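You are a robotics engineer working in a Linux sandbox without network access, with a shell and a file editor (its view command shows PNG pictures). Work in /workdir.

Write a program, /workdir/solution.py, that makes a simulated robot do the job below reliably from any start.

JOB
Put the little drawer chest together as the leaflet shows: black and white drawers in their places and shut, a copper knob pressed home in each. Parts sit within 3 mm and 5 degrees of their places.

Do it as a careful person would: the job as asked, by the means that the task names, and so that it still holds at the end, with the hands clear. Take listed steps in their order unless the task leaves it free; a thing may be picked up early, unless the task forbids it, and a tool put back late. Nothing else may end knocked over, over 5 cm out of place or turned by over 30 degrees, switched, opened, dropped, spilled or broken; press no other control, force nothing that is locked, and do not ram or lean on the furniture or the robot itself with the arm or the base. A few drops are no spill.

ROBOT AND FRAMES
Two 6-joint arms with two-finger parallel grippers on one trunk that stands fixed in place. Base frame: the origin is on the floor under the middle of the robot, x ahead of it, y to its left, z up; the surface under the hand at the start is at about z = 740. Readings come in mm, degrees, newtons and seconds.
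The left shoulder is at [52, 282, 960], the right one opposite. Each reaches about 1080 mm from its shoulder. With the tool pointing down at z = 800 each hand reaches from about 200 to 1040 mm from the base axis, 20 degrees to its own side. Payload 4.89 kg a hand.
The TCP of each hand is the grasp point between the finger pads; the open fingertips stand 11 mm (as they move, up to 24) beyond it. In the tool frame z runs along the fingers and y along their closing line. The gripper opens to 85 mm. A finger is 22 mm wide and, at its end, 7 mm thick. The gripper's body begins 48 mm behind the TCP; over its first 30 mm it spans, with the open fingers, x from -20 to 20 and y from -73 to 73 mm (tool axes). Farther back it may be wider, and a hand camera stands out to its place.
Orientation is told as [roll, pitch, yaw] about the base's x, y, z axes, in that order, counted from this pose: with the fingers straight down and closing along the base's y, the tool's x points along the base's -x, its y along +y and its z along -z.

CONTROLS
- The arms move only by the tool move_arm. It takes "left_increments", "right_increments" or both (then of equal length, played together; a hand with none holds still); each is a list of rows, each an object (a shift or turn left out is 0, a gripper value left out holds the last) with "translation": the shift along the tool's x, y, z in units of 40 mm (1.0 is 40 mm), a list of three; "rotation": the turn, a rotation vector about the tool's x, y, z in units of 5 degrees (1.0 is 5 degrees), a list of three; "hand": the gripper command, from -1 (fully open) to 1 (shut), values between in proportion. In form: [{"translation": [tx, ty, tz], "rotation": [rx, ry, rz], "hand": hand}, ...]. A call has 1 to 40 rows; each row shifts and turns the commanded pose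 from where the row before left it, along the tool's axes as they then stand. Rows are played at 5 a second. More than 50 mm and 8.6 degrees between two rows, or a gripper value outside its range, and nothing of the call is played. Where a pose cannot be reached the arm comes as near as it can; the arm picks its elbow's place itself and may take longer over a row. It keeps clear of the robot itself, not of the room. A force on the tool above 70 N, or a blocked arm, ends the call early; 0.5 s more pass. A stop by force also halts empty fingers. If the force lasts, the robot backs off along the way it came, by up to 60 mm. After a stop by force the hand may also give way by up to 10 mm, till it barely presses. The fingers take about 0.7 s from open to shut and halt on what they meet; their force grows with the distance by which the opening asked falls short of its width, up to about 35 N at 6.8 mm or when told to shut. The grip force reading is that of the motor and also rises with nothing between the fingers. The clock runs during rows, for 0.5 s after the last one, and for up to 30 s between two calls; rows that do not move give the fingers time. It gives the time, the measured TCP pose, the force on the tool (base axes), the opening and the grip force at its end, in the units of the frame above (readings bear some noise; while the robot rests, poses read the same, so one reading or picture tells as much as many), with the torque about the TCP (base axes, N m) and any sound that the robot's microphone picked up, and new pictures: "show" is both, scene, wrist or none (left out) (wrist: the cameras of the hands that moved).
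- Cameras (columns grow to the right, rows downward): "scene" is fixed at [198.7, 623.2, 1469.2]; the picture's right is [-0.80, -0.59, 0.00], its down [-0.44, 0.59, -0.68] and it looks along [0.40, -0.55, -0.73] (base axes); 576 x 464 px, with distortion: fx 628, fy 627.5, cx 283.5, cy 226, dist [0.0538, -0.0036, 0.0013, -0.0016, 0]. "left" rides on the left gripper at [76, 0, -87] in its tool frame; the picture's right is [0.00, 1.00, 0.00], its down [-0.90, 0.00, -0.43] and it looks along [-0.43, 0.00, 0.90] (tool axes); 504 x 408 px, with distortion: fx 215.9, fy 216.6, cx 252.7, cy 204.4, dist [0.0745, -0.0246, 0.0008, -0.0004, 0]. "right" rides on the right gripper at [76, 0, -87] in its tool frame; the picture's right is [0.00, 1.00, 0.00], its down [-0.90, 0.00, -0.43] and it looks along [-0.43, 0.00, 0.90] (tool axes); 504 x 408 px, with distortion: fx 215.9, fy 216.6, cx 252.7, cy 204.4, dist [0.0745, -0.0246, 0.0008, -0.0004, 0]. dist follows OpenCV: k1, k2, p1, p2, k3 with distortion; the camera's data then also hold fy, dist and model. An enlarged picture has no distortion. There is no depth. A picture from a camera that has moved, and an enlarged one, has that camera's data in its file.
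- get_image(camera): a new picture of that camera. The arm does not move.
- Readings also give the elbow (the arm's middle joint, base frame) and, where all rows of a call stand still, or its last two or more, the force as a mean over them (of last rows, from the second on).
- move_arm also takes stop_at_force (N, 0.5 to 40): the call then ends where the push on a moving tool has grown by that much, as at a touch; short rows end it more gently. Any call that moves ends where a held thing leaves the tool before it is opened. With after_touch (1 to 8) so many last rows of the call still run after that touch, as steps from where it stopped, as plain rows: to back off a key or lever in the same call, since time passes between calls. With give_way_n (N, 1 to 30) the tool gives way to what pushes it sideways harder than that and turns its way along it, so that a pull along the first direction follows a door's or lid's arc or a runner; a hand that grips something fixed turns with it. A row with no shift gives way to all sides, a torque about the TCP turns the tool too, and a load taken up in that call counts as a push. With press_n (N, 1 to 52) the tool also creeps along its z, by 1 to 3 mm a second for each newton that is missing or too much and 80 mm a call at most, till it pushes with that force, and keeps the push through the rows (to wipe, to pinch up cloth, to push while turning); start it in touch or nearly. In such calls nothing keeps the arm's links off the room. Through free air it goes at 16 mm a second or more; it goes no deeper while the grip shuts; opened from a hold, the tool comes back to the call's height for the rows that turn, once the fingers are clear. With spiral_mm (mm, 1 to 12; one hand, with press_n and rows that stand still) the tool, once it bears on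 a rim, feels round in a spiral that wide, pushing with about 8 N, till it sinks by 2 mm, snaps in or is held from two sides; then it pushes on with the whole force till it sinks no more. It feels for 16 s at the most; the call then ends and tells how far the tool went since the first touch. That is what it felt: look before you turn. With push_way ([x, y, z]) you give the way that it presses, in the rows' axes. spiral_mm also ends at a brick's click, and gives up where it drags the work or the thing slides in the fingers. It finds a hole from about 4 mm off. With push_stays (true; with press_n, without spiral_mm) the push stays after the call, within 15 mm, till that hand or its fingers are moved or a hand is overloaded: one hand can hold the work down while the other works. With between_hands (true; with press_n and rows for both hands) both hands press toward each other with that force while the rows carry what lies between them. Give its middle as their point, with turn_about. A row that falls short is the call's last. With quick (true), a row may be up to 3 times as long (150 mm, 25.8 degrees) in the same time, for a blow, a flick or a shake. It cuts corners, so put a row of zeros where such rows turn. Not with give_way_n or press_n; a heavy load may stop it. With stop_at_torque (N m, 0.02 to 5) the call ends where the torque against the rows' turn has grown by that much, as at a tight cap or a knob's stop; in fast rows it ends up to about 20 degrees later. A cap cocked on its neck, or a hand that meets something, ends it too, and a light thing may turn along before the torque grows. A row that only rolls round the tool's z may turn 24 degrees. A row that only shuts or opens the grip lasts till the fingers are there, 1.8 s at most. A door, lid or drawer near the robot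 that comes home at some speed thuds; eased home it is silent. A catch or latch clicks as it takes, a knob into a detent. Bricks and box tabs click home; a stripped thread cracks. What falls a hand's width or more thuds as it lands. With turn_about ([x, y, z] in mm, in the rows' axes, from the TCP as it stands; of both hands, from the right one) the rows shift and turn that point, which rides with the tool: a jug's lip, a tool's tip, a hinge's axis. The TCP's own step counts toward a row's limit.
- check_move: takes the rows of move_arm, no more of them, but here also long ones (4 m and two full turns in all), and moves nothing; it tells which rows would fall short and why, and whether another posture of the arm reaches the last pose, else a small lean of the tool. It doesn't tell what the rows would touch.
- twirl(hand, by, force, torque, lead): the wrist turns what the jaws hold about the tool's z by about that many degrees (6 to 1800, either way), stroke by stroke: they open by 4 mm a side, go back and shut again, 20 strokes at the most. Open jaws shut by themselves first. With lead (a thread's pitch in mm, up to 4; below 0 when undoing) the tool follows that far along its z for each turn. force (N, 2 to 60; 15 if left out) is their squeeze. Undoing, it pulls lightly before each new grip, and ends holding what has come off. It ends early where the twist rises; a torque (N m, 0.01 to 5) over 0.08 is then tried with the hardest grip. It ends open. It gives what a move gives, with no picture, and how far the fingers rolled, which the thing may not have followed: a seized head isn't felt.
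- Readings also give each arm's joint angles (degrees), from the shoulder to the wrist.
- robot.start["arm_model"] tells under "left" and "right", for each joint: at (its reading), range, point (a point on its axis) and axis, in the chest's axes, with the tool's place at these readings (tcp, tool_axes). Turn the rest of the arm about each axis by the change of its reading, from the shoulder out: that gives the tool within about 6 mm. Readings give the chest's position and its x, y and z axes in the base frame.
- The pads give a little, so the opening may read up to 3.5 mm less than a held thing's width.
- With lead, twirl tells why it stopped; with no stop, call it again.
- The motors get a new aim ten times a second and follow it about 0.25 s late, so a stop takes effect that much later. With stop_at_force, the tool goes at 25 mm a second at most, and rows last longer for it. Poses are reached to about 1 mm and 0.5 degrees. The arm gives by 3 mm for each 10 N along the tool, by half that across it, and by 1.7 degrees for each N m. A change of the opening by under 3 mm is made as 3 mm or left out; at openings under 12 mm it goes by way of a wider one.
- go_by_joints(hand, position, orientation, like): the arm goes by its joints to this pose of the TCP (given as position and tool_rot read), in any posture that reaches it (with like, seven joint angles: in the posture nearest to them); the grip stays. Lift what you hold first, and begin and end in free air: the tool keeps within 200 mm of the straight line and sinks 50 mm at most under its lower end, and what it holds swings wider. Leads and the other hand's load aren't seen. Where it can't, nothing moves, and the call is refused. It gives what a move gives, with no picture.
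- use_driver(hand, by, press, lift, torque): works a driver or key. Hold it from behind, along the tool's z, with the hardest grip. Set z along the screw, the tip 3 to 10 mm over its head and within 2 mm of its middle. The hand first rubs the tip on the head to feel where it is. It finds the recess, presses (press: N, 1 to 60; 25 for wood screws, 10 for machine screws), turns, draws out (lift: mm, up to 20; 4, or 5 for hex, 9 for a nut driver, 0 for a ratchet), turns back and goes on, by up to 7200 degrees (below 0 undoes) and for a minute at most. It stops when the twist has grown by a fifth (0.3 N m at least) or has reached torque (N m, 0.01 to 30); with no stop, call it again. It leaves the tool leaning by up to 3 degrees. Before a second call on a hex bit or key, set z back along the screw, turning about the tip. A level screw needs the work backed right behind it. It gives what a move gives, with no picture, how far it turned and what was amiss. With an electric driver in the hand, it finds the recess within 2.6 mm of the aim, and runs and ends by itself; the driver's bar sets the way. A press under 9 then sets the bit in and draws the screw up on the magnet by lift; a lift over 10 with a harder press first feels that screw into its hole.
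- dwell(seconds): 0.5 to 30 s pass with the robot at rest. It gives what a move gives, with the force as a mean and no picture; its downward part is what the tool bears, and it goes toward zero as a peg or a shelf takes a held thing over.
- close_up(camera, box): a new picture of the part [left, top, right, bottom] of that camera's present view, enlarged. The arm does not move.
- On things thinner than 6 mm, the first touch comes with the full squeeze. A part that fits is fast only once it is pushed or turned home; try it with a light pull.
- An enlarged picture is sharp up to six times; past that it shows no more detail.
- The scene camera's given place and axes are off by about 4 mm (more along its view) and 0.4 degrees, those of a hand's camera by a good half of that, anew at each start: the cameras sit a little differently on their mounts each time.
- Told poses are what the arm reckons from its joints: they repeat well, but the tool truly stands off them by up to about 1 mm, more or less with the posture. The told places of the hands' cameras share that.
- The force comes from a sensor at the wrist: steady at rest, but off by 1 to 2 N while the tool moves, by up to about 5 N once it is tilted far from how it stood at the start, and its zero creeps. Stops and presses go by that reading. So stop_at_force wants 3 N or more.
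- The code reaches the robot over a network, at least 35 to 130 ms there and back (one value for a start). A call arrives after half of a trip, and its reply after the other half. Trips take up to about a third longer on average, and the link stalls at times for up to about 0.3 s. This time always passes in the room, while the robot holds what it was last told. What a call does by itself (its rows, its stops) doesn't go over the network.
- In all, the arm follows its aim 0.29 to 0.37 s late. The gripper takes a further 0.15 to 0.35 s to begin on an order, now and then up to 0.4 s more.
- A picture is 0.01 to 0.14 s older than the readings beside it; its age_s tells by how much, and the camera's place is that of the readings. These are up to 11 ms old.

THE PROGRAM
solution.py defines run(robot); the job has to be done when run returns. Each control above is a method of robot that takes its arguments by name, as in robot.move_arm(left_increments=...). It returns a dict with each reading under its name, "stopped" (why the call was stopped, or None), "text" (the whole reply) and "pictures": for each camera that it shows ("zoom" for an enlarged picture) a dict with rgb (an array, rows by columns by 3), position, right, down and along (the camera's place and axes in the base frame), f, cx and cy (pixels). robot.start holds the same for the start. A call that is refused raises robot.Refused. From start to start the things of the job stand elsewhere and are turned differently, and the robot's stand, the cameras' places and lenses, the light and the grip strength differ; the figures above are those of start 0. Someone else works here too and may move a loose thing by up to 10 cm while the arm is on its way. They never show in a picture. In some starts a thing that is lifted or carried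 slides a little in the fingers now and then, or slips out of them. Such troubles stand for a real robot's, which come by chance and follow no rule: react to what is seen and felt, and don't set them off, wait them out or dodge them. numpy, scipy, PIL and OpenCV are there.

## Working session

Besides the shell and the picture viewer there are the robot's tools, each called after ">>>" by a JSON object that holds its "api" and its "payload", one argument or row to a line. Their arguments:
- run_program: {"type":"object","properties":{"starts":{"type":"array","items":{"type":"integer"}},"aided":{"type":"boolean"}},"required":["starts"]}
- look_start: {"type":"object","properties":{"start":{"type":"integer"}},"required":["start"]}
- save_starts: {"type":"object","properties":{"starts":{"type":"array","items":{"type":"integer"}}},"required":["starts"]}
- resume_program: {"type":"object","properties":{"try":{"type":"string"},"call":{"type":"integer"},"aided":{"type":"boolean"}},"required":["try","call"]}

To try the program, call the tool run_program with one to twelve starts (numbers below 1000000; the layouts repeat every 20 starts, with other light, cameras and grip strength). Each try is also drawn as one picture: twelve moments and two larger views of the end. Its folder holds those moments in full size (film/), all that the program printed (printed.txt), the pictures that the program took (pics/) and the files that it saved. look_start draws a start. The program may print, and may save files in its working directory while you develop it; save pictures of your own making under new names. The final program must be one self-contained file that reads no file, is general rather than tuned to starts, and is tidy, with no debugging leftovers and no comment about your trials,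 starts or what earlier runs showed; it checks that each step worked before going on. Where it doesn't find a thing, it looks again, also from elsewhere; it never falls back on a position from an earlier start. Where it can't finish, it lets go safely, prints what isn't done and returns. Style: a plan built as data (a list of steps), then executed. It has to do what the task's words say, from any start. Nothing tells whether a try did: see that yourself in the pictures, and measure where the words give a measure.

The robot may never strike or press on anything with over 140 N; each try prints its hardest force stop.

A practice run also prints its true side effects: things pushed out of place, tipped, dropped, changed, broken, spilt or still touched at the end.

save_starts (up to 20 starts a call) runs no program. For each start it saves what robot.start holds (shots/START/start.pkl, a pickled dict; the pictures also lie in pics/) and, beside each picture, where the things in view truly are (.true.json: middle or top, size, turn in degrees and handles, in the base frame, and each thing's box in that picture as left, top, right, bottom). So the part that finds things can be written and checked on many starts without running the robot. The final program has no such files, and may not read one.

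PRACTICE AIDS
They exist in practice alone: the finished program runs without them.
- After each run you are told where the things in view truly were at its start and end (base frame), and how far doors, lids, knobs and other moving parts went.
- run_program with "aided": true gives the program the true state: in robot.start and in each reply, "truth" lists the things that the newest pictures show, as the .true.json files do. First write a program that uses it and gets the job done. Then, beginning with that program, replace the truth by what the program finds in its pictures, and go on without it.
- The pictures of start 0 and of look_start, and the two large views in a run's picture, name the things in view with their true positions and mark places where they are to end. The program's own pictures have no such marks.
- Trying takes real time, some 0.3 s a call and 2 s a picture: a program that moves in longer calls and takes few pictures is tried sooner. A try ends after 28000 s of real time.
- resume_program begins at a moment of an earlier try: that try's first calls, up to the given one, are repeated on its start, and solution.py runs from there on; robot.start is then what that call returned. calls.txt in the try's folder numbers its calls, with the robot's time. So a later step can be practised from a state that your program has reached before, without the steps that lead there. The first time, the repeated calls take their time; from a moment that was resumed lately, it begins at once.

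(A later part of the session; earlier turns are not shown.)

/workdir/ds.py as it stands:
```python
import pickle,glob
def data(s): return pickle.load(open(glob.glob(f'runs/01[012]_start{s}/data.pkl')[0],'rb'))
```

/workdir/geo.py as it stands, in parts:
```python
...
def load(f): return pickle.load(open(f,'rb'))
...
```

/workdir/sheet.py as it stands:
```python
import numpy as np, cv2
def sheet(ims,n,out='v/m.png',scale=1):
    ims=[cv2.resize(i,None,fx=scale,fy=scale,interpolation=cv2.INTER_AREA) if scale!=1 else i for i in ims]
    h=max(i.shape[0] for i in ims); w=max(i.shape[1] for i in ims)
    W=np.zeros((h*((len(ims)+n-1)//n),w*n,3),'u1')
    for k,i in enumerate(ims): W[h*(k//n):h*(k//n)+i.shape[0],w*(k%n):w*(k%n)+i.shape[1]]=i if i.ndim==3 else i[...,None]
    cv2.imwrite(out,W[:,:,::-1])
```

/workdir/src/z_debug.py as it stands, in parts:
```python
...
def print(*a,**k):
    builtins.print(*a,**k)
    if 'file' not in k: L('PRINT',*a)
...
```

```bash
cd /workdir && cat src/g_*.py src/h_*.py
```

```text
# ---------------------------------------------------------------- moving and looking

OPEN = 85.0
ROWS_A_CALL = 40


def row(a, b):
    """The row of move_arm that leads from one hand frame to the next."""
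    step = inv(a) @ b
    turn = Rotation.from_matrix(step[:3, :3]).as_rotvec(degrees=True)
    return {"translation": (HAND_TO_TOOL @ step[:3, 3] / 40).tolist(), "rotation": (HAND_TO_TOOL @ turn / 5).tolist()}


def at_level(place, z):
    return raised(place, z - place[2, 3])


class Link:
    """The robot and its newest readings."""

    def __init__(self, robot):
        self.robot, self.reading = robot, robot.start

    def call(self, control, **arguments):
        try:
            self.reading = {**self.reading, **getattr(self.robot, control)(**arguments)}
        except self.robot.Refused as refusal:
            raise Trouble(f"{control} was refused: {refusal}") from refusal
        return self.reading


class Arm:
    def __init__(self, side, link, scene):
        self.side, self.link, self.scene = side, link, scene
        self.other = None
        self.rest = frame(380, 600 * SIDES[side], 1100)
        self.held = self.in_hand = None
        self.heard = ""
        self.lens = link.reading["pictures"][side]
        camera = np.eye(4)
        camera[:3] = np.column_stack([self.lens[key] for key in ("right", "down", "along", "position")])
        self.camera = inv(self.place) @ camera
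        self.correction = None

    def reads(self, name):
        return self.link.reading[f"{self.side}_{name}"]

    @property
    def place(self):
        return frame(*self.reads("position"), *self.reads("tool_rot"))

    @property
    def gap(self):
        return self.reads("finger_gap")

    @property
    def parked(self):
        return apart(self.place, self.rest)[0] < 20

    def room(self, place, gap, solids, other=None, load=None):
        """How far the arm, with a load of spheres in its hand, would stay from these boxes; -inf if out of reach."""
        links = arm_spheres(self.side, place)
        if links is None:
            return -np.inf
        hand = hand_spheres(gap) if load is None else np.r_[hand_spheres(gap), load]
        mine = np.r_[placed(place, hand), links]
        other = self.other.rest if other is None else other
        theirs = np.r_[placed(other, hand_spheres(OPEN)[-5:]), arm_spheres(self.other.side, other)]
        between = norm(mine[:, None, :3] - theirs[:, :3], axis=2) - mine[:, 3:] - theirs[:, 3]
        return min(clearance(mine, solids), between.min() - 15)

    def play(self, rows, **options):
        """Plays rows; tells whether they ran to their end."""
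        self.heard = ""
        for start in range(0, len(rows), ROWS_A_CALL):
            reply = self.link.call("move_arm", **{f"{self.side}_increments": rows[start:start + ROWS_A_CALL]}, **options)
            self.heard += " ".join(line for line in reply["text"].splitlines() if line.startswith("heard"))
            if self.held:
                self.held.place = self.place @ self.in_hand
                if self.gap < GRIP_WIDTH[self.held.kind] - 6:
                    kind, self.held = self.held.kind, None
                    raise Trouble(f"the {kind} slipped out of the {self.side} hand")
            if reply["stopped"]:
                return False
        return True

    def rows(self, places, step, gap=None):
        frames = tween(self.side, [self.place, *places], step, 7.0)
        hand = {} if gap is None else {"hand": 1 - 2 * gap / OPEN}
        return [{**row(a, b), **hand} for a, b in zip(frames, frames[1:])] + [hand] * 2

    def move(self, *places, step=40.0, gap=None):
        """Goes through these places in free air."""
        if not self.play(self.rows(places, step, gap)):
            raise Trouble(f"the {self.side} arm was stopped: {self.link.reading['stopped']}")
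        if apart(self.place, places[-1])[0] > 25:
            raise Trouble(f"the {self.side} arm fell short")

    def settle(self, place):
        """Goes exactly to a place nearby."""
        for _ in range(3):
            distance, angle = apart(self.place, place)
            if distance < 0.45 and angle < 0.45:
                return
            self.move(place, step=10)

    def feel(self, place, force, step=5.0):
        """Goes slowly toward a place; tells whether it got there without meeting this force."""
        return self.play(self.rows([place], step), stop_at_force=force)

    def set_gap(self, gap):
        self.play([{"hand": 1 - 2 * gap / OPEN}])

    def routes(self, goal):
        """Ways to the goal, the best first: an empty hand keeps high, a load stays close over the table."""
        here = self.place
        if self.held:
            floor = here[2, 3] - placed(self.held.place, self.held.points)[:, 2].min() + TABLE
            levels = floor + np.array([12, 30, 56, 135, 220])
        else:
            levels = np.maximum(max(here[2, 3], goal[2, 3]), TABLE + np.array([170, 250, 350]))
        middle = tween(self.side, [here, goal], np.inf, 5.0)
        middle = middle[len(middle) // 2]
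        detours = sorted(itertools.product((0, -70, 70, -140, -210), (0, -70, 70, -140, 140)), key=norm)
        for level in levels:
            for x, y in detours:
                way = [here, frame(x, y) @ middle, goal] if x or y else [here, goal]
                yield [at_level(place, level) for place in way]

    def travel(self, goal, gap=None):
        """Goes up or down, across and to the goal, clear of all that is known and of the other arm."""
        solids = self.scene.solids(without=[self.held])
        load = placed(self.in_hand, self.held.points) if self.held else None
        width = max(self.gap, gap or 0)

        def room(place, boxes):
            return self.room(place, width, boxes, self.other.place, load)

        for route in self.routes(goal):
            wanted = min(8.0, max(2.0, room(route[0], solids) - 1))
            if all(room(place, solids) > wanted for place in tween(self.side, route, 15, 6.0)[::-1]):
                if gap is not None and self.place[2, 3] < TABLE + 150:
                    self.move(route[0])
                return self.move(*route, goal, step=25 if self.held else 40, gap=gap)
        raise Trouble(f"no free way for the {self.side} arm")

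    def hop(self, goal, gap):
        """Goes straight to a goal near by if the way is free, else over the top."""
        solids = self.scene.solids()
        way = tween(self.side, [self.place, goal], 8, 5.0)
        if any(self.room(place, width, solids, self.other.place) < 4 for place in way for width in (gap, self.gap)):
            return self.travel(goal, gap)
        self.move(goal, step=20, gap=gap)
        self.set_gap(gap)

    def park(self):
        if not self.parked:
            self.travel(self.rest, gap=OPEN)

    def take_turn(self):
        """Sends the other arm out of the way."""
        self.other.park()

    def close_up(self, window):
        picture = self.link.call("close_up", camera=self.side, box=[int(edge) for edge in window])["pictures"]["zoom"]
        correction = self.place[:3, :3] @ (np.zeros(3) if self.correction is None else self.correction)
        return View(picture, correction, moved(self.place, hand_solids(self.gap)))

    def look_at(self, thing, around=10.0):
        """A close-up of a thing and this much around it."""
        corners = [end for solid in padded(thing.solids, around) for line in box_lines(solid) for end in line]
        seen = apply(inv(self.place @ self.camera), corners)
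        pixels = self.lens["f"] * seen[:, :2] / np.maximum(seen[:, 2:], 20) + [self.lens["cx"], self.lens["cy"]]
        size = np.array(self.lens["rgb"].shape[1::-1])
        low, high = np.clip([pixels.min(axis=0), pixels.max(axis=0)], 0, size)
        half = size / 2 * max(1 / 6, *(high - low) / size)
        middle = np.clip((low + high) / 2, half, size - half)
        return self.close_up([*middle - half, *middle + half])

    def calibrate(self):
        """Finds how the camera sits on its mount from where the open fingers show."""
        self.correction = None
        edges = finger_edges(self.gap)
        place, match = self.close_up([112, 160, 392, 387]).fit(lambda *_: edges, self.place, (8, 8, 8, 0.3, 0.3, 0.3))
        if match < 0.6:
            raise Trouble(f"the {self.side} camera does not show its fingers well")
        self.correction = -(inv(self.place) @ place)[:3, 3]


# ---------------------------------------------------------------- finding the things

OVERVIEWS = [(side, frame(x, y * SIDES[side], 1120)) for stops in (
    ((500, 370), (700, 370), (700, 120), (500, 120)), ((600, 250), (780, 200), (600, 20), (400, 150)))
    for side in SIDES for x, y in stops]
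WORK_AREA = np.array([(250, -520), (960, 600)])
GOOD_MATCH = {"chest": 0.55, "drawer": 0.55, "knob": 0.42, "block": 0.7}
ON_TABLE = (8, 8, 1, 0, 0, 8)
IN_HAND = (9, 1, 9, 0.7, 12, 0.7)


def resting(kind, place):
    x, y, *_, yaw = figures(place)
    return frame(x, y, TABLE + RESTING_HEIGHT[kind], yaw=yaw)


class Job:
    """The robot, its two arms and what it knows."""

    def __init__(self, robot):
        self.link, self.scene = Link(robot), Scene()
        self.left, self.right = (Arm(side, self.link, self.scene) for side in SIDES)
        self.left.other, self.right.other = self.right, self.left
        self.arms = {"left": self.left, "right": self.right}
        self.surveyed = self.inspected = False

    def nearest_arms(self, place):
        return (self.left, self.right) if place[1, 3] > 40 else (self.right, self.left)

    def best_fit(self, view, thing, guesses, span):
        solids = view.solids + self.scene.solids(without=[thing])
        return max((view.fit(thing.edges, guess, span, solids) for guess in guesses), key=lambda fit: fit[1])

    def measure(self, arm, thing, span=ON_TABLE, guesses=None, view=None):
        """Finds the exact place of a thing that is about where it is thought to be."""
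        view = view or arm.look_at(thing)
        if guesses is None:
            guesses = [resting(thing.kind, thing.place) if span is ON_TABLE else thing.place]
        place, match = self.best_fit(view, thing, guesses, span)
        if match < GOOD_MATCH[thing.kind]:
            raise Trouble(f"the {thing.kind} is not where it was expected")
        self.scene.update(thing, place)
        if thing is arm.held:
            arm.in_hand = inv(arm.place) @ place
        return view


def park(job):
    for arm in sorted(job.arms.values(), key=lambda arm: -SIDES[arm.side] * arm.place[1, 3]):
        arm.park()


def calibrate(job):
    park(job)
    for arm in job.arms.values():
        if arm.correction is None:
            arm.move(arm.rest @ frame(*np.random.uniform(-30, 30, 2)), gap=OPEN)
            arm.calibrate()


def drawer_colour(view, drawer):
    walls = view.colour(apply(drawer.place, [(x, y, 40) for x in range(-40, 41, 5) for y in (-26.7, 0, 26.7)]))
    return "white" if walls.mean() > 0.85 * np.median(view.rgb) else "black"


def examine(job, arm, kind, guess):
    """Takes a close look at something that was spotted, and notes it if it is what it seemed."""
    scene, thing = job.scene, Thing(kind, guess)
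    view = arm.look_at(thing, around=14)
    turns = range(0, 360, 30) if kind == "knob" else (0, 180)
    span = (10, 10, 1, 0, 0, 18) if kind == "knob" else (9, 9, 1, 0, 0, 7)
    thing.place, match = job.best_fit(view, thing, [guess @ frame(yaw=turn) for turn in turns], span)
    if match < GOOD_MATCH[kind] or clearance(placed(thing.place, thing.points), scene.solids()) < -6:
        return
    if kind == "chest":
        if apart(thing.place, scene.chest.place)[1] > 90:
            thing.place = thing.place @ frame(yaw=180)
        scene.update(scene.chest, thing.place)
        scene.chest_seen, scene.front_known = True, False
    else:
        thing.colour = drawer_colour(view, thing) if kind == "drawer" else ""
        scene.loose.append(thing)


def scan(job, arm):
    """Notes all new things that show from where the hand is."""
    scene, view = job.scene, arm.close_up([84, 0, 420, 272])

    def try_out(kind, guesses, height):
        for guess in guesses:
            inside = ((WORK_AREA[0] < guess[:2, 3]) & (guess[:2, 3] < WORK_AREA[1])).all()
            wanted = kind in scene.missing() or (kind == "block" and not scene.lying("block"))
            if inside and wanted and not hidden(apply(guess, [(0, 0, height)]), view.eye, padded(scene.solids(), 3))[0]:
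                examine(job, arm, kind, guess)

    for foot in spot_leaflet_feet(view, view.solids + [solid for thing in scene.things for solid in thing.solids]):
        scene.add_leaflet(foot, view.eye)
    for kind, face in TOP_FACES.items():
        try_out(kind, spot_faces(view, *face), face[2])
    try_out("knob", spot_knobs(view, view.solids + scene.solids()), 0)


def survey(job):
    """Looks over the whole table afresh, and from more places while something is missing."""
    scene = job.scene
    scene.loose, scene.chest_seen = [], False
    for count, (side, place) in enumerate(OVERVIEWS):
        if count >= len(OVERVIEWS) / 2 and not scene.missing():
            break
        arm = job.arms[side]
        arm.take_turn()
        arm.travel(place, gap=OPEN)
        scan(job, arm)
    if scene.missing():
        raise Trouble("not found: " + ", ".join(sorted(scene.missing())))
    job.surveyed = True


def face_chest(job, side_on, arms):
    """Brings a hand to where its camera sees that face of the chest; gives the arm."""
    for arm, back in itertools.product(arms, (130, 90, 50)):
        place = job.scene.chest.place @ frame(yaw=side_on) @ frame(-back, 0, 190, pitch=-back / 6)
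        if arm.room(place, OPEN, job.scene.solids()) > 10:
            arm.take_turn()
            arm.travel(place, gap=OPEN)
            return arm
    raise Trouble("no hand can get a view of the chest")


def find_front(job):
    """Looks at the long face of the chest that is nearer to the robot: it has the openings or it has not."""
    scene, chest = job.scene, job.scene.chest
    turn = 0 if chest.place[0, 0] > 0 else 180
    arm = face_chest(job, turn, job.nearest_arms(chest.place))
    view = job.measure(arm, chest)
    if not scene.fitted:
        openings = dotted(CUBBY_LINES, 3)
        facing = chest.place @ frame(yaw=turn)
        openings = openings[~hidden(apply(facing, openings[:, :3]), view.eye, view.solids + scene.solids([chest]))]
        is_front = view.match(*view.trace(openings, facing)[:2], 1.5)[0] > 0.2
        chest.place = facing if is_front else facing @ frame(yaw=180)
    scene.front_known = True
```

```bash
cd /workdir && cat src/i_*.py src/j_*.py src/l_*.py src/z_*.py
```

```text
# ---------------------------------------------------------------- picking up and putting down

OPENING = {"drawer": 74.0, "knob": 40.0}


def grip(kind, pitch, yaw=0):
    """The hand's frame in the frame of a thing that it takes with this lean."""
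    if kind == "drawer":
        tips = frame(-13, 0, 14, pitch=pitch, yaw=yaw)
    else:
        tips = frame(-7.5, 0, -8.3 + 11 * np.sin(np.radians(abs(pitch))), pitch=pitch, yaw=yaw)
    return tips @ frame(z=fingertip(GRIP_WIDTH[kind]))


FITTING_GRIP = {"drawer": grip("drawer", -25), "knob": grip("knob", -20)}
SPARE_GRIPS = {kind: [grip(kind, pitch, yaw) for pitch in (0, -25, 25) for yaw in (0, 180)] for kind in OPENING}


def grip_room(job, arm, thing, hold, place=None, solids=()):
    """How much room a hand has to take a thing this way, where it lies or at another place."""
    hand = (thing.place if place is None else place) @ hold
    solids = job.scene.solids(without=[thing]) + list(solids)
    return min(arm.room(raised(hand, lift), OPENING[thing.kind], solids) for lift in (0, 140))


def fitting_arms(job, thing, place=None, solids=()):
    """The arms that can take a thing in the way needed to fit it; the left arm backs the chest for the knobs."""
    arms = [job.right] if thing.kind == "knob" else job.nearest_arms(thing.place if place is None else place)
    return [arm for arm in arms if grip_room(job, arm, thing, FITTING_GRIP[thing.kind], place, solids) > 4]


def pick_up(job, arm, thing, hold):
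    arm.take_turn()
    arm.travel(raised(thing.place @ hold, 60), gap=OPENING[thing.kind])
    job.measure(arm, thing)
    for _ in range(3):
        hand = thing.place @ hold
        arm.move(at_level(hand, max(arm.place[2, 3], hand[2, 3] + 3)), step=10)
        if not arm.feel(hand, force=7):
            if arm.place[2, 3] > hand[2, 3] + 3:
                raise Trouble(f"the fingers met something above the {thing.kind}")
            arm.move(raised(arm.place, 1.5))
        job.measure(arm, thing)
        x, y, _, _, _, yaw = figures(inv(thing.place) @ arm.place @ inv(hold))
        if abs(x) < 1.5 and abs(y) < 2.5 and abs(yaw) < 4:
            break
    else:
        raise Trouble(f"the fingers do not come level with the {thing.kind}")
    arm.set_gap(0)
    if abs(arm.gap - GRIP_WIDTH[thing.kind]) > 2.5:
        raise Trouble(f"the fingers did not close on the {thing.kind}")
    x, _, z, _, pitch, _ = figures(inv(thing.place) @ arm.place)
    arm.held, arm.in_hand = thing, inv(frame(x, 0, z, pitch=pitch, yaw=figures(hold)[5]))
    arm.move(raised(arm.place, 12), step=6)
    measure_held(job, arm)


def measure_held(job, arm):
    job.measure(arm, arm.held, IN_HAND)


def free_spot(job, arm, thing, hold, keep_out):
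    """A place near by to put a thing down, out of the way and turned so that it can be taken for fitting."""
    solids = job.scene.solids(without=[thing]) + keep_out
    spots = []
    for x, y in itertools.product(range(380, 781, 25), range(-290, 481, 25)):
        spot = resting(thing.kind, frame(x, y))
        room = clearance(placed(spot, thing.points), solids)
        if room > 12:
            spots.append((apart(spot, thing.place)[0] - 4 * min(room, 45), spot))
    chest_to_be = keep_out[:1]
    for _, spot in sorted(spots, key=lambda entry: entry[0]):
        if grip_room(job, arm, thing, hold, spot) > 6 and fitting_arms(job, thing, spot, chest_to_be):
            return spot
    return None


def put_down(job, arm, spot):
    thing = arm.held
    arm.travel(raised(spot @ inv(arm.in_hand), 12))
    measure_held(job, arm)
    hand = spot @ inv(arm.in_hand)
    arm.move(raised(hand, 6), step=6)
    arm.feel(raised(hand, -0.7), force=4, step=1.5)
    arm.held = None
    arm.set_gap(OPENING[thing.kind])
    arm.move(raised(arm.place, 60), step=15)
    job.measure(arm, thing)


def relocate(job, thing, keep_out):
    """Moves a part out of these boxes, to where a hand can take it for fitting."""
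    ways = [(grip_room(job, arm, thing, hold), arm, hold)
            for hold in SPARE_GRIPS[thing.kind] for arm in job.nearest_arms(thing.place)]
    for room, arm, hold in sorted(ways, key=lambda way: -min(way[0], 8)):
        spot = free_spot(job, arm, thing, hold, keep_out) if room > -2 else None
        if spot is not None:
            pick_up(job, arm, thing, hold)
            return put_down(job, arm, spot)
    raise Trouble(f"no hand can move the {thing.kind}")


def fetch(job, kind, colour=""):
    """Takes the handiest part of this kind in the fitting grip and gives the arm; or gives None after moving one."""
    chest = job.scene.chest.place
    parts = sorted(job.scene.lying(kind, colour), key=lambda part: apart(part.place, chest @ frame(-120))[0])
    if not parts:
        raise Trouble(f"no {kind} is left")
    for part in parts:
        for arm in fitting_arms(job, part):
            pick_up(job, arm, part, FITTING_GRIP[kind])
            return arm
    job.turns += 1
    relocate(job, parts[job.turns % len(parts)], work_space(chest))
    return None


# ---------------------------------------------------------------- standing the chest where both arms can work

SITE_X, SITE_Y = (500, 640), (10, 190)


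def work_space(site):
    """The boxes that the chest at this site, and the parts on their way into it, take up."""
    return moved(site, [box(-56, 66, -70, 70, 0, CHEST_TOP), box(-175, 0, -76, 76, 0, 60)])


def backstop(chest, slot, standoff):
    """The left hand with its fingers behind the chest, in line with this slot's knob."""
    tips = frame(CHEST_BACK + standoff, slot.y, slot.z + HOLE_HEIGHT, pitch=15)
    return chest @ tips @ frame(11, 0, fingertip(OPENING["knob"]) - 4)


def fixed_solids(scene):
    return scene.solids(without=[thing for thing in scene.things if thing.kind != "block"])


def good_site(job, site):
    x, y, *_, yaw = figures(site)
    if not (SITE_X[0] - 25 < x < SITE_X[1] + 25 and SITE_Y[0] - 25 < y < SITE_Y[1] + 25 and abs(yaw) < 12):
        return False
    solids = fixed_solids(job.scene)
    return not in_the_way(job.scene.lying("block"), work_space(site)[1:]) and all(
        job.left.room(backstop(site, slot, 15), OPENING["knob"], solids) > 5 for slot in job.scene.slots)


def in_the_way(things, solids):
    return [thing for thing in things if clearance(placed(thing.place, thing.points), solids) < 0]


def slide_and_turn(start, site):
    """The chest's places as it is slid to the site and then turned there."""
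    start, site = figures(resting("chest", start)), figures(site)
    slid, turned = np.r_[site[:3], start[3:]], np.r_[site[:5], start[5] + wrap(site[5] - start[5])]
    slide = np.linspace(start, slid, int(norm(slid - start) / 25) + 2)
    turn = np.linspace(slid, turned, int(abs(turned[5] - slid[5]) / 10) + 2)
    return [frame(*mark) for mark in np.r_[slide, turn[1:]]]


def choose_site(job):
    """The site that asks for the least moving of things; gives it with the boxes that must be clear."""
    scene, here = job.scene, job.scene.chest.place
    front = -75 if any(slot.knob for slot in scene.slots) else -55
    options = []
    for x, y in itertools.product(np.linspace(*SITE_X, 8), np.linspace(*SITE_Y, 10)):
        site = frame(x, y, TABLE)
        if good_site(job, site):
            sweep = [moved(place, [box(front, 55, -71, 71, 0, 60)])[0] for place in slide_and_turn(here, site)[1:]]
            keep_out = padded(work_space(site), 8) + sweep
            blocking = in_the_way(scene.loose, keep_out)
            cost = apart(here, site)[0] + sum(2000 if thing.kind == "block" else 120 for thing in blocking)
            options.append((cost, site, keep_out))
    if not options:
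        raise Trouble("there is no room for the chest")
    return min(options, key=lambda option: option[0])[1:]


def chest_ready(job):
    scene = job.scene
    parts = [thing for thing in scene.loose if thing.kind != "block"]
    return good_site(job, scene.chest.place) and not in_the_way(parts, work_space(scene.chest.place)[1:])


def guide_chest(job, site):
    """Slides and turns the chest with the open fingers pressed on its top."""
    scene, chest = job.scene, job.scene.chest
    solids = scene.solids(without=[chest])
    for arm, turn in itertools.product(job.nearest_arms(chest.place), (0, 180)):
        hold = frame(z=CHEST_TOP + fingertip(OPEN), yaw=turn)
        if all(arm.room(place @ hold, OPEN, solids) > 5 for place in slide_and_turn(chest.place, site)):
            break
    else:
        raise Trouble("no hand can turn the chest")
    arm.take_turn()
    arm.travel(raised(chest.place @ hold, 90), gap=OPEN)
    job.measure(arm, chest)
    arm.move(raised(chest.place @ hold, 25), step=20)
    job.measure(arm, chest)
    if arm.feel(raised(chest.place @ hold, -6), force=4, step=3):
        raise Trouble("the fingers did not meet the chest's top")
    touch = arm.place[2, 3]
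    arm.play([{}] * 6, press_n=13)
    path = [at_level(place @ hold, arm.place[2, 3]) for place in slide_and_turn(chest.place, site)[1:]]
    rows = [step for step in arm.rows(path, step=7) if norm(step.get("translation", 0)) + norm(step.get("rotation", 0)) > 1e-3]
    arm.play(rows, press_n=13)
    scene.update(chest, resting("chest", arm.place @ inv(hold)))
    arm.move(at_level(arm.place, touch + 15), step=4)
    arm.move(raised(arm.place, 75))
    job.measure(arm, chest)
    scene.front_known = False


def set_up_chest(job):
    """Makes room and brings the chest to a site, one thing at a time."""
    scene = job.scene
    stays = good_site(job, scene.chest.place)
    site, keep_out = (None, padded(work_space(scene.chest.place), 8)) if stays else choose_site(job)
    blocking = [thing for thing in in_the_way(scene.loose, keep_out) if thing.kind != "block"]
    if blocking:
        job.turns += 1
        relocate(job, blocking[job.turns % len(blocking)], keep_out)
    elif not stays:
        guide_chest(job, site)


# ---------------------------------------------------------------- the plan

@dataclass
class Step:
    name: str
    action: callable
    done: callable
    tries: int = 8


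def make_plan(job):
    scene = job.scene

    def for_slot(slot, name, action, done):
        return Step(name.format(slot.name), lambda job: action(job, slot), lambda job: done(slot))

    plan = [Step("calibrate the cameras", calibrate, lambda job: all(a.correction is not None for a in job.arms.values())),
            Step("find the parts", survey, lambda job: job.surveyed, tries=16),
            Step("find the chest's front", find_front, lambda job: scene.front_known, tries=30),
            Step("stand the chest facing the robot", set_up_chest, chest_ready, tries=24)]
    for slot in scene.slots:
        plan += [for_slot(slot, "put in the {} drawer", insert_drawer, lambda slot: slot.drawer),
                 for_slot(slot, "shut the {} drawer", shut_drawer, lambda slot: drawer_out(job, slot) < 1.5)]
    for slot in scene.slots:
        plan += [for_slot(slot, "put in the {} knob", insert_knob, lambda slot: slot.knob),
                 for_slot(slot, "press the {} knob home", finish_knob, lambda slot: knob_home(job, slot))]
    return plan + [Step("check the whole chest", inspect, lambda job: job.inspected),
                   Step("take the hands away", park, lambda job: job.left.parked and job.right.parked)]


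def recover(job):
    """Puts down what is held, takes both hands away and forgets where the loose things were."""
    job.surveyed = job.inspected = False
    for arm in job.arms.values():
        if arm.held:
            spot = free_spot(job, arm, arm.held, inv(arm.in_hand), work_space(job.scene.chest.place))
            put_down(job, arm, spot)
    for arm in job.arms.values():
        if not arm.parked:
            if arm.place[2, 3] < TABLE + 150:
                if arm.gap > 10:
                    arm.set_gap(min(arm.gap + 15, OPEN))
                arm.move(at_level(arm.place, TABLE + 190), step=15)
    park(job)


def run(robot):
    job = Job(robot)
    job.turns = 0
    plan = make_plan(job)
    while step := next((step for step in plan if not step.done(job)), None):
        if not step.tries:
            print("Not done:", step.name)
            return
        step.tries -= 1
        try:
            step.action(job)
        except Trouble as trouble:
            print(f"{step.name}: {trouble}")
            recover(job)
    print("The chest is put together.")


# ==== DEBUG (not part of the final program)
import builtins,sys,time,traceback,pickle
_log=open('log.txt','w'); _S={'n':0,'job':None,'img':0}
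def L(*a): print(f"[{_S['n']}]",*a,file=_log,flush=True)
np.set_printoptions(precision=1,suppress=True,linewidth=200)
def print(*a,**k):
    builtins.print(*a,**k)
    if 'file' not in k: L('PRINT',*a)
_call=Link.call
def call(self,control,**kw):
    r=_call(self,control,**kw); _S['n']+=1
    extra=[l[:200] for l in r['text'].split('\n') if l and not l.startswith(('left_','right_','chest','t:','left joints','right joints'))] if control!='close_up' else []
    if control=='move_arm':
        h='left' if 'left_increments' in kw else 'right'
        if extra or len(kw)>1: L('   mv',h[0],{k:v for k,v in kw.items() if 'incr' not in k},np.array(r[h+'_position']),np.array(r[h+'_tool_rot']),'F',np.array(r[h+'_ft_force']),'gap',r[h+'_finger_gap'],extra)
    _S['truth']=r.get('truth') or _S.get('truth',[]) if control!='close_up' else r.get('truth',[])
    return r
Link.call=call
_bf=Job.best_fit
def best_fit(self,view,thing,guesses,span):
    place,m=_bf(self,view,thing,guesses,span)
    nm={'chest':'chest frame','drawer':'mini drawer','knob':'copper knob','block':'knob block'}[thing.kind]
    c=apply(place,[0,0,{'chest':58,'drawer':22,'knob':0,'block':8}[thing.kind]])
    T=sorted((t for t in _S.get('truth',[]) if nm in t['name']),key=lambda t:norm(c-t['centre']))
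    held=any(a.held is thing for a in self.arms.values())
    L('  fit',thing.kind,'HELD' if held else '',f'{m:.2f}',figures(place),'d',figures(inv(guesses[len(guesses)//2])@place)[[0,1,2,4,5]] if len(guesses)%2 else '',('err',c-T[0]['centre']) if T else '')
    im=view.rgb.astype('u1').copy(); E=thing.edges(place,view.eye); P=apply(place,E[:,:3]); P=P[~hidden(P,view.eye,view.solids+self.scene.solids([thing]))]
    for a in np.clip(view.project(P),-999,1999): cv2.circle(im,(int(a[0]*16),int(a[1]*16)),16,(255,0,255),-1,cv2.LINE_AA,4)
    cv2.putText(im,f"{_S['n']} {thing.kind} {m:.2f}",(5,22),0,.7,(255,0,0),2); cv2.imwrite(f"f{_S['n']:04d}_{thing.kind}.jpg",im[:,:,::-1])
    return place,m
Job.best_fit=best_fit
def _trace(name):
    f=globals()[name]
    def g(*a,**k):
        L(name,*[getattr(x,'name',None) or getattr(x,'side',None) or (x.kind+str(x.place[:2,3].round()) if isinstance(x,Thing) else figures(x) if isinstance(x,np.ndarray) else '') for x in a[1:]],'t',a[0].link.reading['t'])
        try: r=f(*a,**k)
        except Trouble as e: L('TROUBLE in',name,e); raise
        sc=a[0].scene
        if name=='survey': L('  scene',[(t.kind,t.colour,figures(t.place)[[0,1,5]].round().tolist()) for t in sc.things],[f[:,:2].round().tolist() for f in sc.leaflets])
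        if name in('shut_drawer','insert_knob','press_home','inspect'): L('  state',[(round(drawer_out(a[0],s),1),round(knob_out(s),1) if s.knob else None,s.pressed) for s in sc.slots if s.drawer])
        return r
    globals()[name]=g
for _n in 'survey find_front pick_up put_down relocate guide_chest insert_drawer shut_drawer insert_knob press_home inspect recover place_backstop'.split(): _trace(_n)
```

```bash
cd /workdir && cat src/k_*.py dev.py; cat runs/014_start119/log.txt | cut -c1-170 | tail -70
```

```text
# ---------------------------------------------------------------- the drawers

IN_CHEST = (5, 1.01, 1.01, 0.3, 0.7, 0.7)


def drawer_out(job, slot):
    """How far a drawer stands out from shut."""
    return -(inv(slot.seat(job.scene.chest)) @ slot.drawer.place)[0, 3]


def knob_out(slot):
    """How far a knob stands out from home."""
    return -(inv(slot.drawer.place @ KNOB_HOME) @ slot.knob.place)[0, 3]


def pusher(face):
    """The shut hand whose leading fingertips touch this point, pushing along its x."""
    return face @ frame(pitch=-28) @ frame(-11, 0, fingertip(0) - 2)


def measure_drawer(job, arm, slot, doubt=0.0):
    """Finds the chest and how far this slot's drawer is in it, give or take the doubt."""
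    scene = job.scene
    job.measure(arm, scene.chest)
    seat, out = slot.seat(scene.chest), drawer_out(job, slot)
    job.measure(arm, slot.drawer, IN_CHEST, [seat @ frame(-out + shift) for shift in np.arange(-doubt, doubt + 1, 8)])


def insert_drawer(job, slot):
    scene, chest = job.scene, job.scene.chest
    arm = fetch(job, "drawer", slot.colour)
    if not arm:
        return
    drawer = arm.held

    def hand(out):
        return slot.seat(chest) @ frame(-out, 0, 1.1) @ inv(arm.in_hand)

    arm.travel(hand(112))
    for out in (104, 97):
        job.measure(arm, chest)
        measure_held(job, arm)
        arm.move(hand(out), step=10)
    arm.settle(hand(97))
    fingers = apply(inv(arm.in_hand), [11, 0, -fingertip(GRIP_WIDTH["drawer"])])[0]
    out = max(fingers - DRAWER_FRONT + 3, 35)
    before = chest.place
    went_in = arm.feel(hand(out), force=7, step=3)
    try:
        job.measure(arm, chest)
        measure_held(job, arm)
        if not went_in or apart(chest.place, before)[0] > 5:
            raise Trouble("the drawer did not go in")
    except Trouble:
        arm.move(raised(arm.place, 0) @ arm.in_hand @ frame(-65) @ inv(arm.in_hand), step=8)
        raise
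    scene.loose.remove(drawer)
    arm.held, slot.drawer = None, drawer
    arm.set_gap(68)
    arm.move(chest.place @ frame(-60, 0, 12) @ inv(chest.place) @ arm.place, step=10)


def shut_drawer(job, slot):
    """Pushes a drawer in, on its front or on its knob, till the chest just begins to slide."""
    scene = job.scene
    arm = next((arm for arm in job.arms.values() if not arm.parked), job.right)
    spot = KNOB_HOME @ frame(KNOB_END - knob_out(slot)) if slot.knob else frame(DRAWER_FRONT, 0, 31)

    def hand(out):
        return pusher(slot.seat(scene.chest) @ frame(-out) @ spot)

    arm.take_turn()
    arm.hop(hand(drawer_out(job, slot) + 25), gap=0)
    measure_drawer(job, arm, slot)
    arm.move(hand(drawer_out(job, slot) + 5), step=10)
    arm.feel(hand(-2), force=8, step=4)
    arm.move(hand(30), step=10)
    scene.update(slot.drawer, slot.seat(scene.chest))
    measure_drawer(job, arm, slot, doubt=8)
    job.inspected = False


# ---------------------------------------------------------------- the knobs

def place_backstop(job, slot):
    arm, chest = job.left, job.scene.chest.place
    arm.travel(raised(backstop(chest, slot, 14), 95), gap=OPENING["knob"])
    if not arm.feel(backstop(chest, slot, 14), force=7):
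        raise Trouble("the left hand met something behind the chest")
    job.measure(job.right, job.scene.chest)
    arm.move(backstop(job.scene.chest.place, slot, 2), step=3)
    arm.settle(backstop(job.scene.chest.place, slot, 2))


def along_chest(job, place, by):
    return frame(*job.scene.chest.place[:3, 0] * by) @ place


def push(job, arm, distance, force):
    """Pushes toward the backstop till the force has grown by this much; tells whether a snap was heard."""
    arm.feel(along_chest(job, arm.place, distance), force, step=1.2)
    return "snap" in arm.heard


def ease_off(job, arm):
    """Draws back till the hand barely presses."""
    for _ in range(4):
        force = -np.dot(job.link.call("dwell", seconds=0.5)[f"{arm.side}_ft_force"], job.scene.chest.place[:3, 0])
        if force < 6:
            return
        arm.move(along_chest(job, arm.place, -0.5 * (force - 2)), step=2)


def withdraw_backstop(job):
    job.left.move(along_chest(job, job.left.place, 14), step=5)
    job.left.park()


def measure_knob(job, arm, slot, doubt=0.0):
    measure_drawer(job, arm, slot)
    home, out = slot.drawer.place @ KNOB_HOME, knob_out(slot)
    job.measure(arm, slot.knob, (4, 1.01, 1.01, 0, 2, 2), [home @ frame(-out + shift) for shift in (-doubt, 0, doubt)])


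def insert_knob(job, slot):
    scene, arm = job.scene, fetch(job, "knob")
    if not arm:
        return
    knob = arm.held

    def hand(out):
        x, y, z, *_ = figures(inv(scene.chest.place) @ slot.drawer.place @ KNOB_HOME)
        return scene.chest.place @ frame(x - out, y, z) @ inv(arm.in_hand)

    arm.travel(hand(45))
    measure_drawer(job, arm, slot)
    place_backstop(job, slot)
    for out in (30, 14):
        measure_drawer(job, arm, slot)
        measure_held(job, arm)
        arm.move(hand(out), step=5)
    arm.settle(hand(14))
    slot.pressed = push(job, arm, 45, force=24)
    ease_off(job, arm)
    scene.update(scene.chest, along_chest(job, scene.chest.place, 4))
    try:
        measure_drawer(job, arm, slot)
        measure_held(job, arm)
        if not slot.pressed and -(inv(slot.drawer.place @ KNOB_HOME) @ knob.place)[0, 3] > 8.5:
            raise Trouble("the knob did not go into its hole")
    except Trouble:
        if not slot.pressed:
            arm.move(along_chest(job, arm.place, -30), step=5)
            raise
    scene.loose.remove(knob)
    arm.held, slot.knob = None, knob
    arm.set_gap(OPENING["knob"])
    arm.move(along_chest(job, arm.place, -35), step=8)
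    measure_knob(job, arm, slot, doubt=4)
    if not knob_home(job, slot):
        press_home(job, slot)
    withdraw_backstop(job)
    job.inspected = False


def knob_home(job, slot):
    return slot.pressed and knob_out(slot) < 2


def press_home(job, slot):
    """Presses on a knob's end with the shut fingers, harder than a grip can."""
    arm = job.right

    def hand(out):
        return pusher(slot.drawer.place @ KNOB_HOME @ frame(KNOB_END - knob_out(slot) - out))

    arm.hop(hand(25), gap=0)
    measure_knob(job, arm, slot)
    if job.left.parked:
        place_backstop(job, slot)
    arm.move(hand(3), step=5)
    arm.settle(hand(3))
    snapped = push(job, arm, 40, force=30) or push(job, arm, 15, force=12) or push(job, arm, 15, force=12)
    ease_off(job, arm)
    arm.move(along_chest(job, arm.place, -30), step=5)
    measure_knob(job, arm, slot, doubt=4)
    slot.pressed = snapped or knob_out(slot) < 1


def finish_knob(job, slot):
    job.right.take_turn()
    press_home(job, slot)
    withdraw_backstop(job)
    job.inspected = False


def inspect(job):
    """Measures every drawer and knob once more."""
    arm = job.right
    arm.take_turn()
    arm.hop(job.scene.chest.place @ frame(-115, 0, 75, pitch=-25), gap=OPEN)
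    for slot in job.scene.slots:
        measure_knob(job, arm, slot)
    job.inspected = True


import glob,types,sys,time
import numpy as np, cv2
from sheet import sheet
from ds import data
np.set_printoptions(precision=2,suppress=True,linewidth=170)
exec(''.join(open(f).read() for f in sorted(glob.glob('src/[a-w]_*.py'))))
def draw(view,thing,place,solids=(),edges=None,im=None):
    if im is None: im=view.rgb.astype('u1').copy()
    E=thing.edges(place,view.eye) if edges is None else edges
    P=apply(place,E[:,:3]); P=P[~hidden(P,view.eye,solids)]
    for a in view.project(P): cv2.circle(im,(int(a[0]*16),int(a[1]*16)),16,(255,0,255),-1,cv2.LINE_AA,4)
    return im
def label(im,t): cv2.putText(im,t,(5,22),0,.7,(255,0,0),2); return im
def tkind(t):
    n=t['name']; return 'chest' if n=='chest frame' else 'drawer' if 'mini drawer' in n else 'knob' if n=='copper knob' else 'block' if n=='knob block' else None
def tplace(t):
    k=tkind(t); return frame(*t['centre'][:2],TABLE+RESTING_HEIGHT[k],yaw=t['yaw']+(90 if k in('chest','drawer') else 0))
def calib(D,h):
    p=D['fing'][h][2]; v=View(p,0,[]); E=finger_edges(p['gap'])
    pl,sc=v.fit(lambda *a:E,p['hand'],(8,8,8,.3,.3,.3))
    return -(inv(p['hand'])@pl)[:3,3],sc,figures(inv(p['hand'])@pl)
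def mkview(p,cal): return View(p,p['hand'][:3,:3]@cal[p['side']],moved(p['hand'],hand_solids(p['gap'])))
[260] pick_up left drawer[606. 261.] [-21.4   0.   32.1   0.  -25.    0. ] t 489.7
[262]   fit drawer  0.83 [605.  260.  740.6  -0.   -0.    0. ] d [-1.3 -0.7  0.6 -0.   0.1] ('err', array([1. , 0. , 0.6]))
[264]    mv l {'stop_at_force': 7} [583.3 259.9 773.2] [  0.4 -25.1  -0.3] F [0.4 0.4 0.2] gap 74.3 []
[265]   fit drawer  0.72 [604.9 260.1 740.3   0.   -0.   -0. ] d [-0.1  0.   0.3 -0.  -0.1] ('err', array([0.9, 0.1, 0.3]))
[268]   fit drawer HELD 0.70 [605.4 260.  751.8   0.1  -0.3  -0.1] d [ 0.5  0.  -0.1 -0.3  0. ] ('err', array([ 1.2, -0.1, -0.2]))
[270]   fit chest  0.00 [580.6  90.2 740.    0.    0.    0.6] d [0. 0. 0. 0. 0.] ('err', array([0.6, 0.2, 0. ]))
[270] TROUBLE in insert_drawer the chest is not where it was expected
[270] PRINT put in the bottom left drawer: the chest is not where it was expected
[270] recover t 509.5
[270] put_down left [605. 260. 740.   0.   0.   0.] t 509.5
[272]   fit drawer HELD 0.74 [604.  259.5 749.3   0.4   2.7  -0.2] d [-1.   0.1 -2.7  2.8 -0.1] ('err', array([1.1, 0.3, 0.2]))
[274]    mv l {'stop_at_force': 4} [582.4 260.  775.4] [ -0.2 -27.8   0.5] F [0.2 0.6 0.3] gap 56.4 ["stopped in row 8 (left hand): the force on the tool changed by as mu
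[277]   fit drawer  0.85 [605.1 260.7 740.1  -0.   -0.    0.3] d [ 0.   0.5  0.1 -0.  -0.1] ('err', array([1.1, 0.7, 0.1]))
[280] survey t 533.0
[283]   fit drawer  0.83 [606.2 260.9 741.    0.   -0.    0.2] d  ('err', array([2.2, 0.9, 1. ]))
[284]   fit drawer  0.90 [455.7 224.8 740.3  -0.   -0.   -5.3] d  ('err', array([2.7, 0.8, 0.3]))
[285]   fit knob  0.58 [682.8 163.9 749.8   0.   -0.  -18. ] d  ('err', array([ 1.8,  0.9, -0.2]))
[286]   fit knob  0.61 [723.9 -17.7 749.9   0.   -0.   59.2] d  ('err', array([ 1.9,  0.3, -0.1]))
[289]   fit knob  0.10 [ 616.4   83.4  750.1   -0.     0.  -179.6] d  ('err', array([-64.6, -79.6,   0.1]))
[292]   fit chest  0.91 [ 581.4   90.9  738.8    0.     0.  -179.3] d  ('err', array([ 1.4,  0.9, -1.2]))
[293]   fit knob  0.65 [ 747.9 -149.9  749.7    0.    -0.    65.8] d  ('err', array([ 1.9,  1.1, -0.3]))
[296]   fit block  0.92 [ 692.  -149.8  739.7   -0.    -0.    89.9] d  
[297]   fit drawer  0.90 [499.3 -88.9 740.1  -0.   -0.   -0. ] d  ('err', array([2.3, 1.1, 0.1]))
[298]   fit knob  0.56 [380.8 -72.3 749.6   0.   -0.    0.9] d  ('err', array([ 1.8,  1.7, -0.4]))
[302]   fit drawer  0.81 [ 567.4 -203.8  739.3   -0.     0.     6.6] d  ('err', array([-0.6, -0.8, -0.7]))
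[308]   scene [('drawer', 'black', [606.0, 261.0, 0.0]), ('drawer', 'white', [456.0, 225.0, -5.0]), ('knob', '', [683.0, 164.0, -18.0]), ('knob', '', [724.0, -18.0, 59.0]
[308] find_front t 575.8
[311]   fit chest  0.88 [580.8  89.8 740.6   0.   -0.    0.6] d [-0.6 -1.   0.6 -0.  -0.1] ('err', array([ 0.8, -0.2,  0.6]))
[311] insert_drawer bottom left t 586.6
[311] pick_up left drawer[606. 261.] [-21.4   0.   32.1   0.  -25.    0. ] t 586.6
[313]   fit drawer  0.84 [604.9 260.6 740.5  -0.   -0.    0.3] d [-1.3 -0.4  0.5 -0.   0.1] ('err', array([0.9, 0.6, 0.5]))
[315]    mv l {'stop_at_force': 7} [583.5 259.6 772.1] [  0.3 -25.2  -0.2] F [0.2 0.4 0.5] gap 74.3 []
[316]   fit drawer  0.73 [604.6 260.2 740.4  -0.   -0.    0.3] d [-0.3 -0.4  0.4 -0.  -0. ] ('err', array([0.6, 0.2, 0.4]))
[319]   fit drawer HELD 0.71 [605.1 259.8 751.9   0.2  -0.3   0.2] d [ 0.5  0.1 -0.2 -0.3  0.2] ('err', array([ 1. ,  0.7, -0.1]))
[321]   fit chest  0.00 [580.8  89.8 740.    0.    0.    0.6] d [0. 0. 0. 0. 0.] ('err', array([ 0.8, -0.2,  0. ]))
[321] TROUBLE in insert_drawer the chest is not where it was expected
[321] PRINT put in the bottom left drawer: the chest is not where it was expected
[321] recover t 606.1
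[321] put_down left [605. 260. 740.   0.   0.   0.] t 606.1
[323]   fit drawer HELD 0.72 [604.6 261.3 752.3   0.2  -0.1   0.4] d [ 0.  -0.2  0.1  0.  -0. ] ('err', array([0.6, 0.2, 0.3]))
[325]    mv l {'stop_at_force': 4} [583.7 260.2 773. ] [ -0.2 -25.1  -0.2] F [0.6 1.1 2.6] gap 56.8 []
[328]   fit drawer  0.84 [604.9 260.3 740.4  -0.   -0.   -0.2] d [-0.5  0.4  0.4 -0.  -0.1] ('err', array([0.9, 0.3, 0.4]))
[331] survey t 628.8
[334]   fit drawer  0.83 [606.2 261.1 740.8   0.   -0.   -0.3] d  ('err', array([2.2, 1.1, 0.8]))
[335]   fit drawer  0.90 [455.5 225.1 740.2  -0.   -0.   -5.3] d  ('err', array([2.5, 1.1, 0.2]))
[336]   fit knob  0.58 [682.6 164.3 749.8   0.   -0.  -18. ] d  ('err', array([ 1.6,  1.3, -0.2]))
[337]   fit knob  0.60 [723.5 -17.3 749.9   0.   -0.   59.2] d  ('err', array([ 1.5,  0.7, -0.1]))
[342]   fit chest  0.90 [ 581.4   90.7  738.9    0.     0.  -179.3] d  ('err', array([ 1.4,  0.7, -1.1]))
[343]   fit knob  0.66 [ 747.9 -150.1  749.7    0.    -0.    65.9] d  ('err', array([ 1.9,  0.9, -0.3]))
[346]   fit block  0.93 [ 692.  -149.6  739.6    0.     0.   -90.1] d  
[347]   fit drawer  0.88 [499.3 -88.8 740.   -0.   -0.   -0. ] d  ('err', array([2.3, 1.2, 0. ]))
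[348]   fit knob  0.58 [380.7 -72.2 749.6   0.   -0.    0.9] d  ('err', array([ 1.7,  1.8, -0.4]))
[352]   fit drawer  0.84 [ 567.5 -204.1  739.5   -0.     0.     6.6] d  ('err', array([-0.5, -1.1, -0.5]))
[358]   scene [('drawer', 'black', [606.0, 261.0, -0.0]), ('drawer', 'white', [456.0, 225.0, -5.0]), ('knob', '', [683.0, 164.0, -18.0]), ('knob', '', [724.0, -17.0, 59.0
[358] find_front t 669.1
[361]   fit chest  0.88 [580.6  90.2 740.6   0.   -0.    0.5] d [-0.9 -0.4  0.6 -0.  -0.1] ('err', array([0.6, 0.2, 0.6]))
[361] insert_drawer bottom left t 679.9
[361] pick_up left drawer[606. 261.] [-21.4   0.   32.1   0.  -25.    0. ] t 679.9
[363]   fit drawer  0.85 [604.8 260.3 740.3  -0.   -0.   -0.2] d [-1.4 -0.8  0.3 -0.   0.1] ('err', array([0.8, 0.3, 0.3]))
[365]    mv l {'stop_at_force': 7} [582.9 261.1 772.3] [  0.  -24.8  -0.5] F [0.  0.5 0.1] gap 74.3 []
[366]   fit drawer  0.78 [604.8 260.1 740.3  -0.   -0.   -0.2] d [ 0.1 -0.2  0.3 -0.   0. ] ('err', array([0.8, 0.1, 0.3]))
[369]   fit drawer HELD 0.75 [605.5 261.1 752.1   0.1  -0.3  -0.5] d [ 0.9  0.4  0.  -0.3  0. ] ('err', array([1.4, 0. , 0.1]))
[371]   fit chest  0.00 [580.6  90.2 740.    0.    0.    0.5] d [0. 0. 0. 0. 0.] ('err', array([0.6, 0.2, 0. ]))
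[371] TROUBLE in insert_drawer the chest is not where it was expected
[371] PRINT put in the bottom left drawer: the chest is not where it was expected
[371] recover t 699.5
[371] put_down left [605. 260. 740.   0.   0.   0.] t 699.5
[372]    mv l {} [582.  260.  803.5] [  0.1 -24.1   0. ] F [ 0.5  1.  -0.6] gap 6.9 ['stopped in row 17 (left hand): the held thing left the tool; the commanded pose is n
[372] TROUBLE in put_down the drawer slipped out of the left hand
[372] TROUBLE in recover the drawer slipped out of the left hand
```

View /workdir/runs/014_start119/f0118_chest.jpg

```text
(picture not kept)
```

```bash
cd /workdir && ls runs shots | head -60; python - <<'E'
import pickle,glob
f=sorted(glob.glob('shots/*/start.pkl'))[0]
s=pickle.load(open(f,'rb'))
for j in s['arm_model']['left']['joints'] if 'joints' in s['arm_model']['left'] else s['arm_model']['left']: print(j)
E
ls runs/014_start119 | head -20; ls runs/014_start119/pics | head
```

```text
runs:
002_start1
003_start17
004_start11
005_start17
006_start12
007_start17
008_start17
009_start19
010_start100
010_start101
011_start102
011_start103
011_start104
011_start105
011_start106
011_start107
012_start108
012_start109
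012_start110
012_start111
012_start112
012_start113
012_start114
012_start115
012_start116
012_start117
012_start118
012_start119
013_start119
014_start119

shots:
0
1
10
11
12
13
14
15
16
17
18
19
2
3
4
5
6
7
8
9
at
range
point
axis
slides
tcp
tool_axes
calls.txt
f0010_drawer.jpg
f0011_drawer.jpg
f0012_knob.jpg
f0013_knob.jpg
f0014_knob.jpg
f0019_chest.jpg
f0020_knob.jpg
f0023_block.jpg
f0024_drawer.jpg
f0028_drawer.jpg
f0037_chest.jpg
f0039_knob.jpg
f0042_knob.jpg
f0045_knob.jpg
f0048_knob.jpg
f0053_knob.jpg
f0056_chest.jpg
f0058_chest.jpg
f0064_chest.jpg
000_left.json
000_left.png
000_right.json
000_right.png
000_scene.json
000_scene.png
005_zoom.json
005_zoom.png
007_zoom.json
007_zoom.png
```

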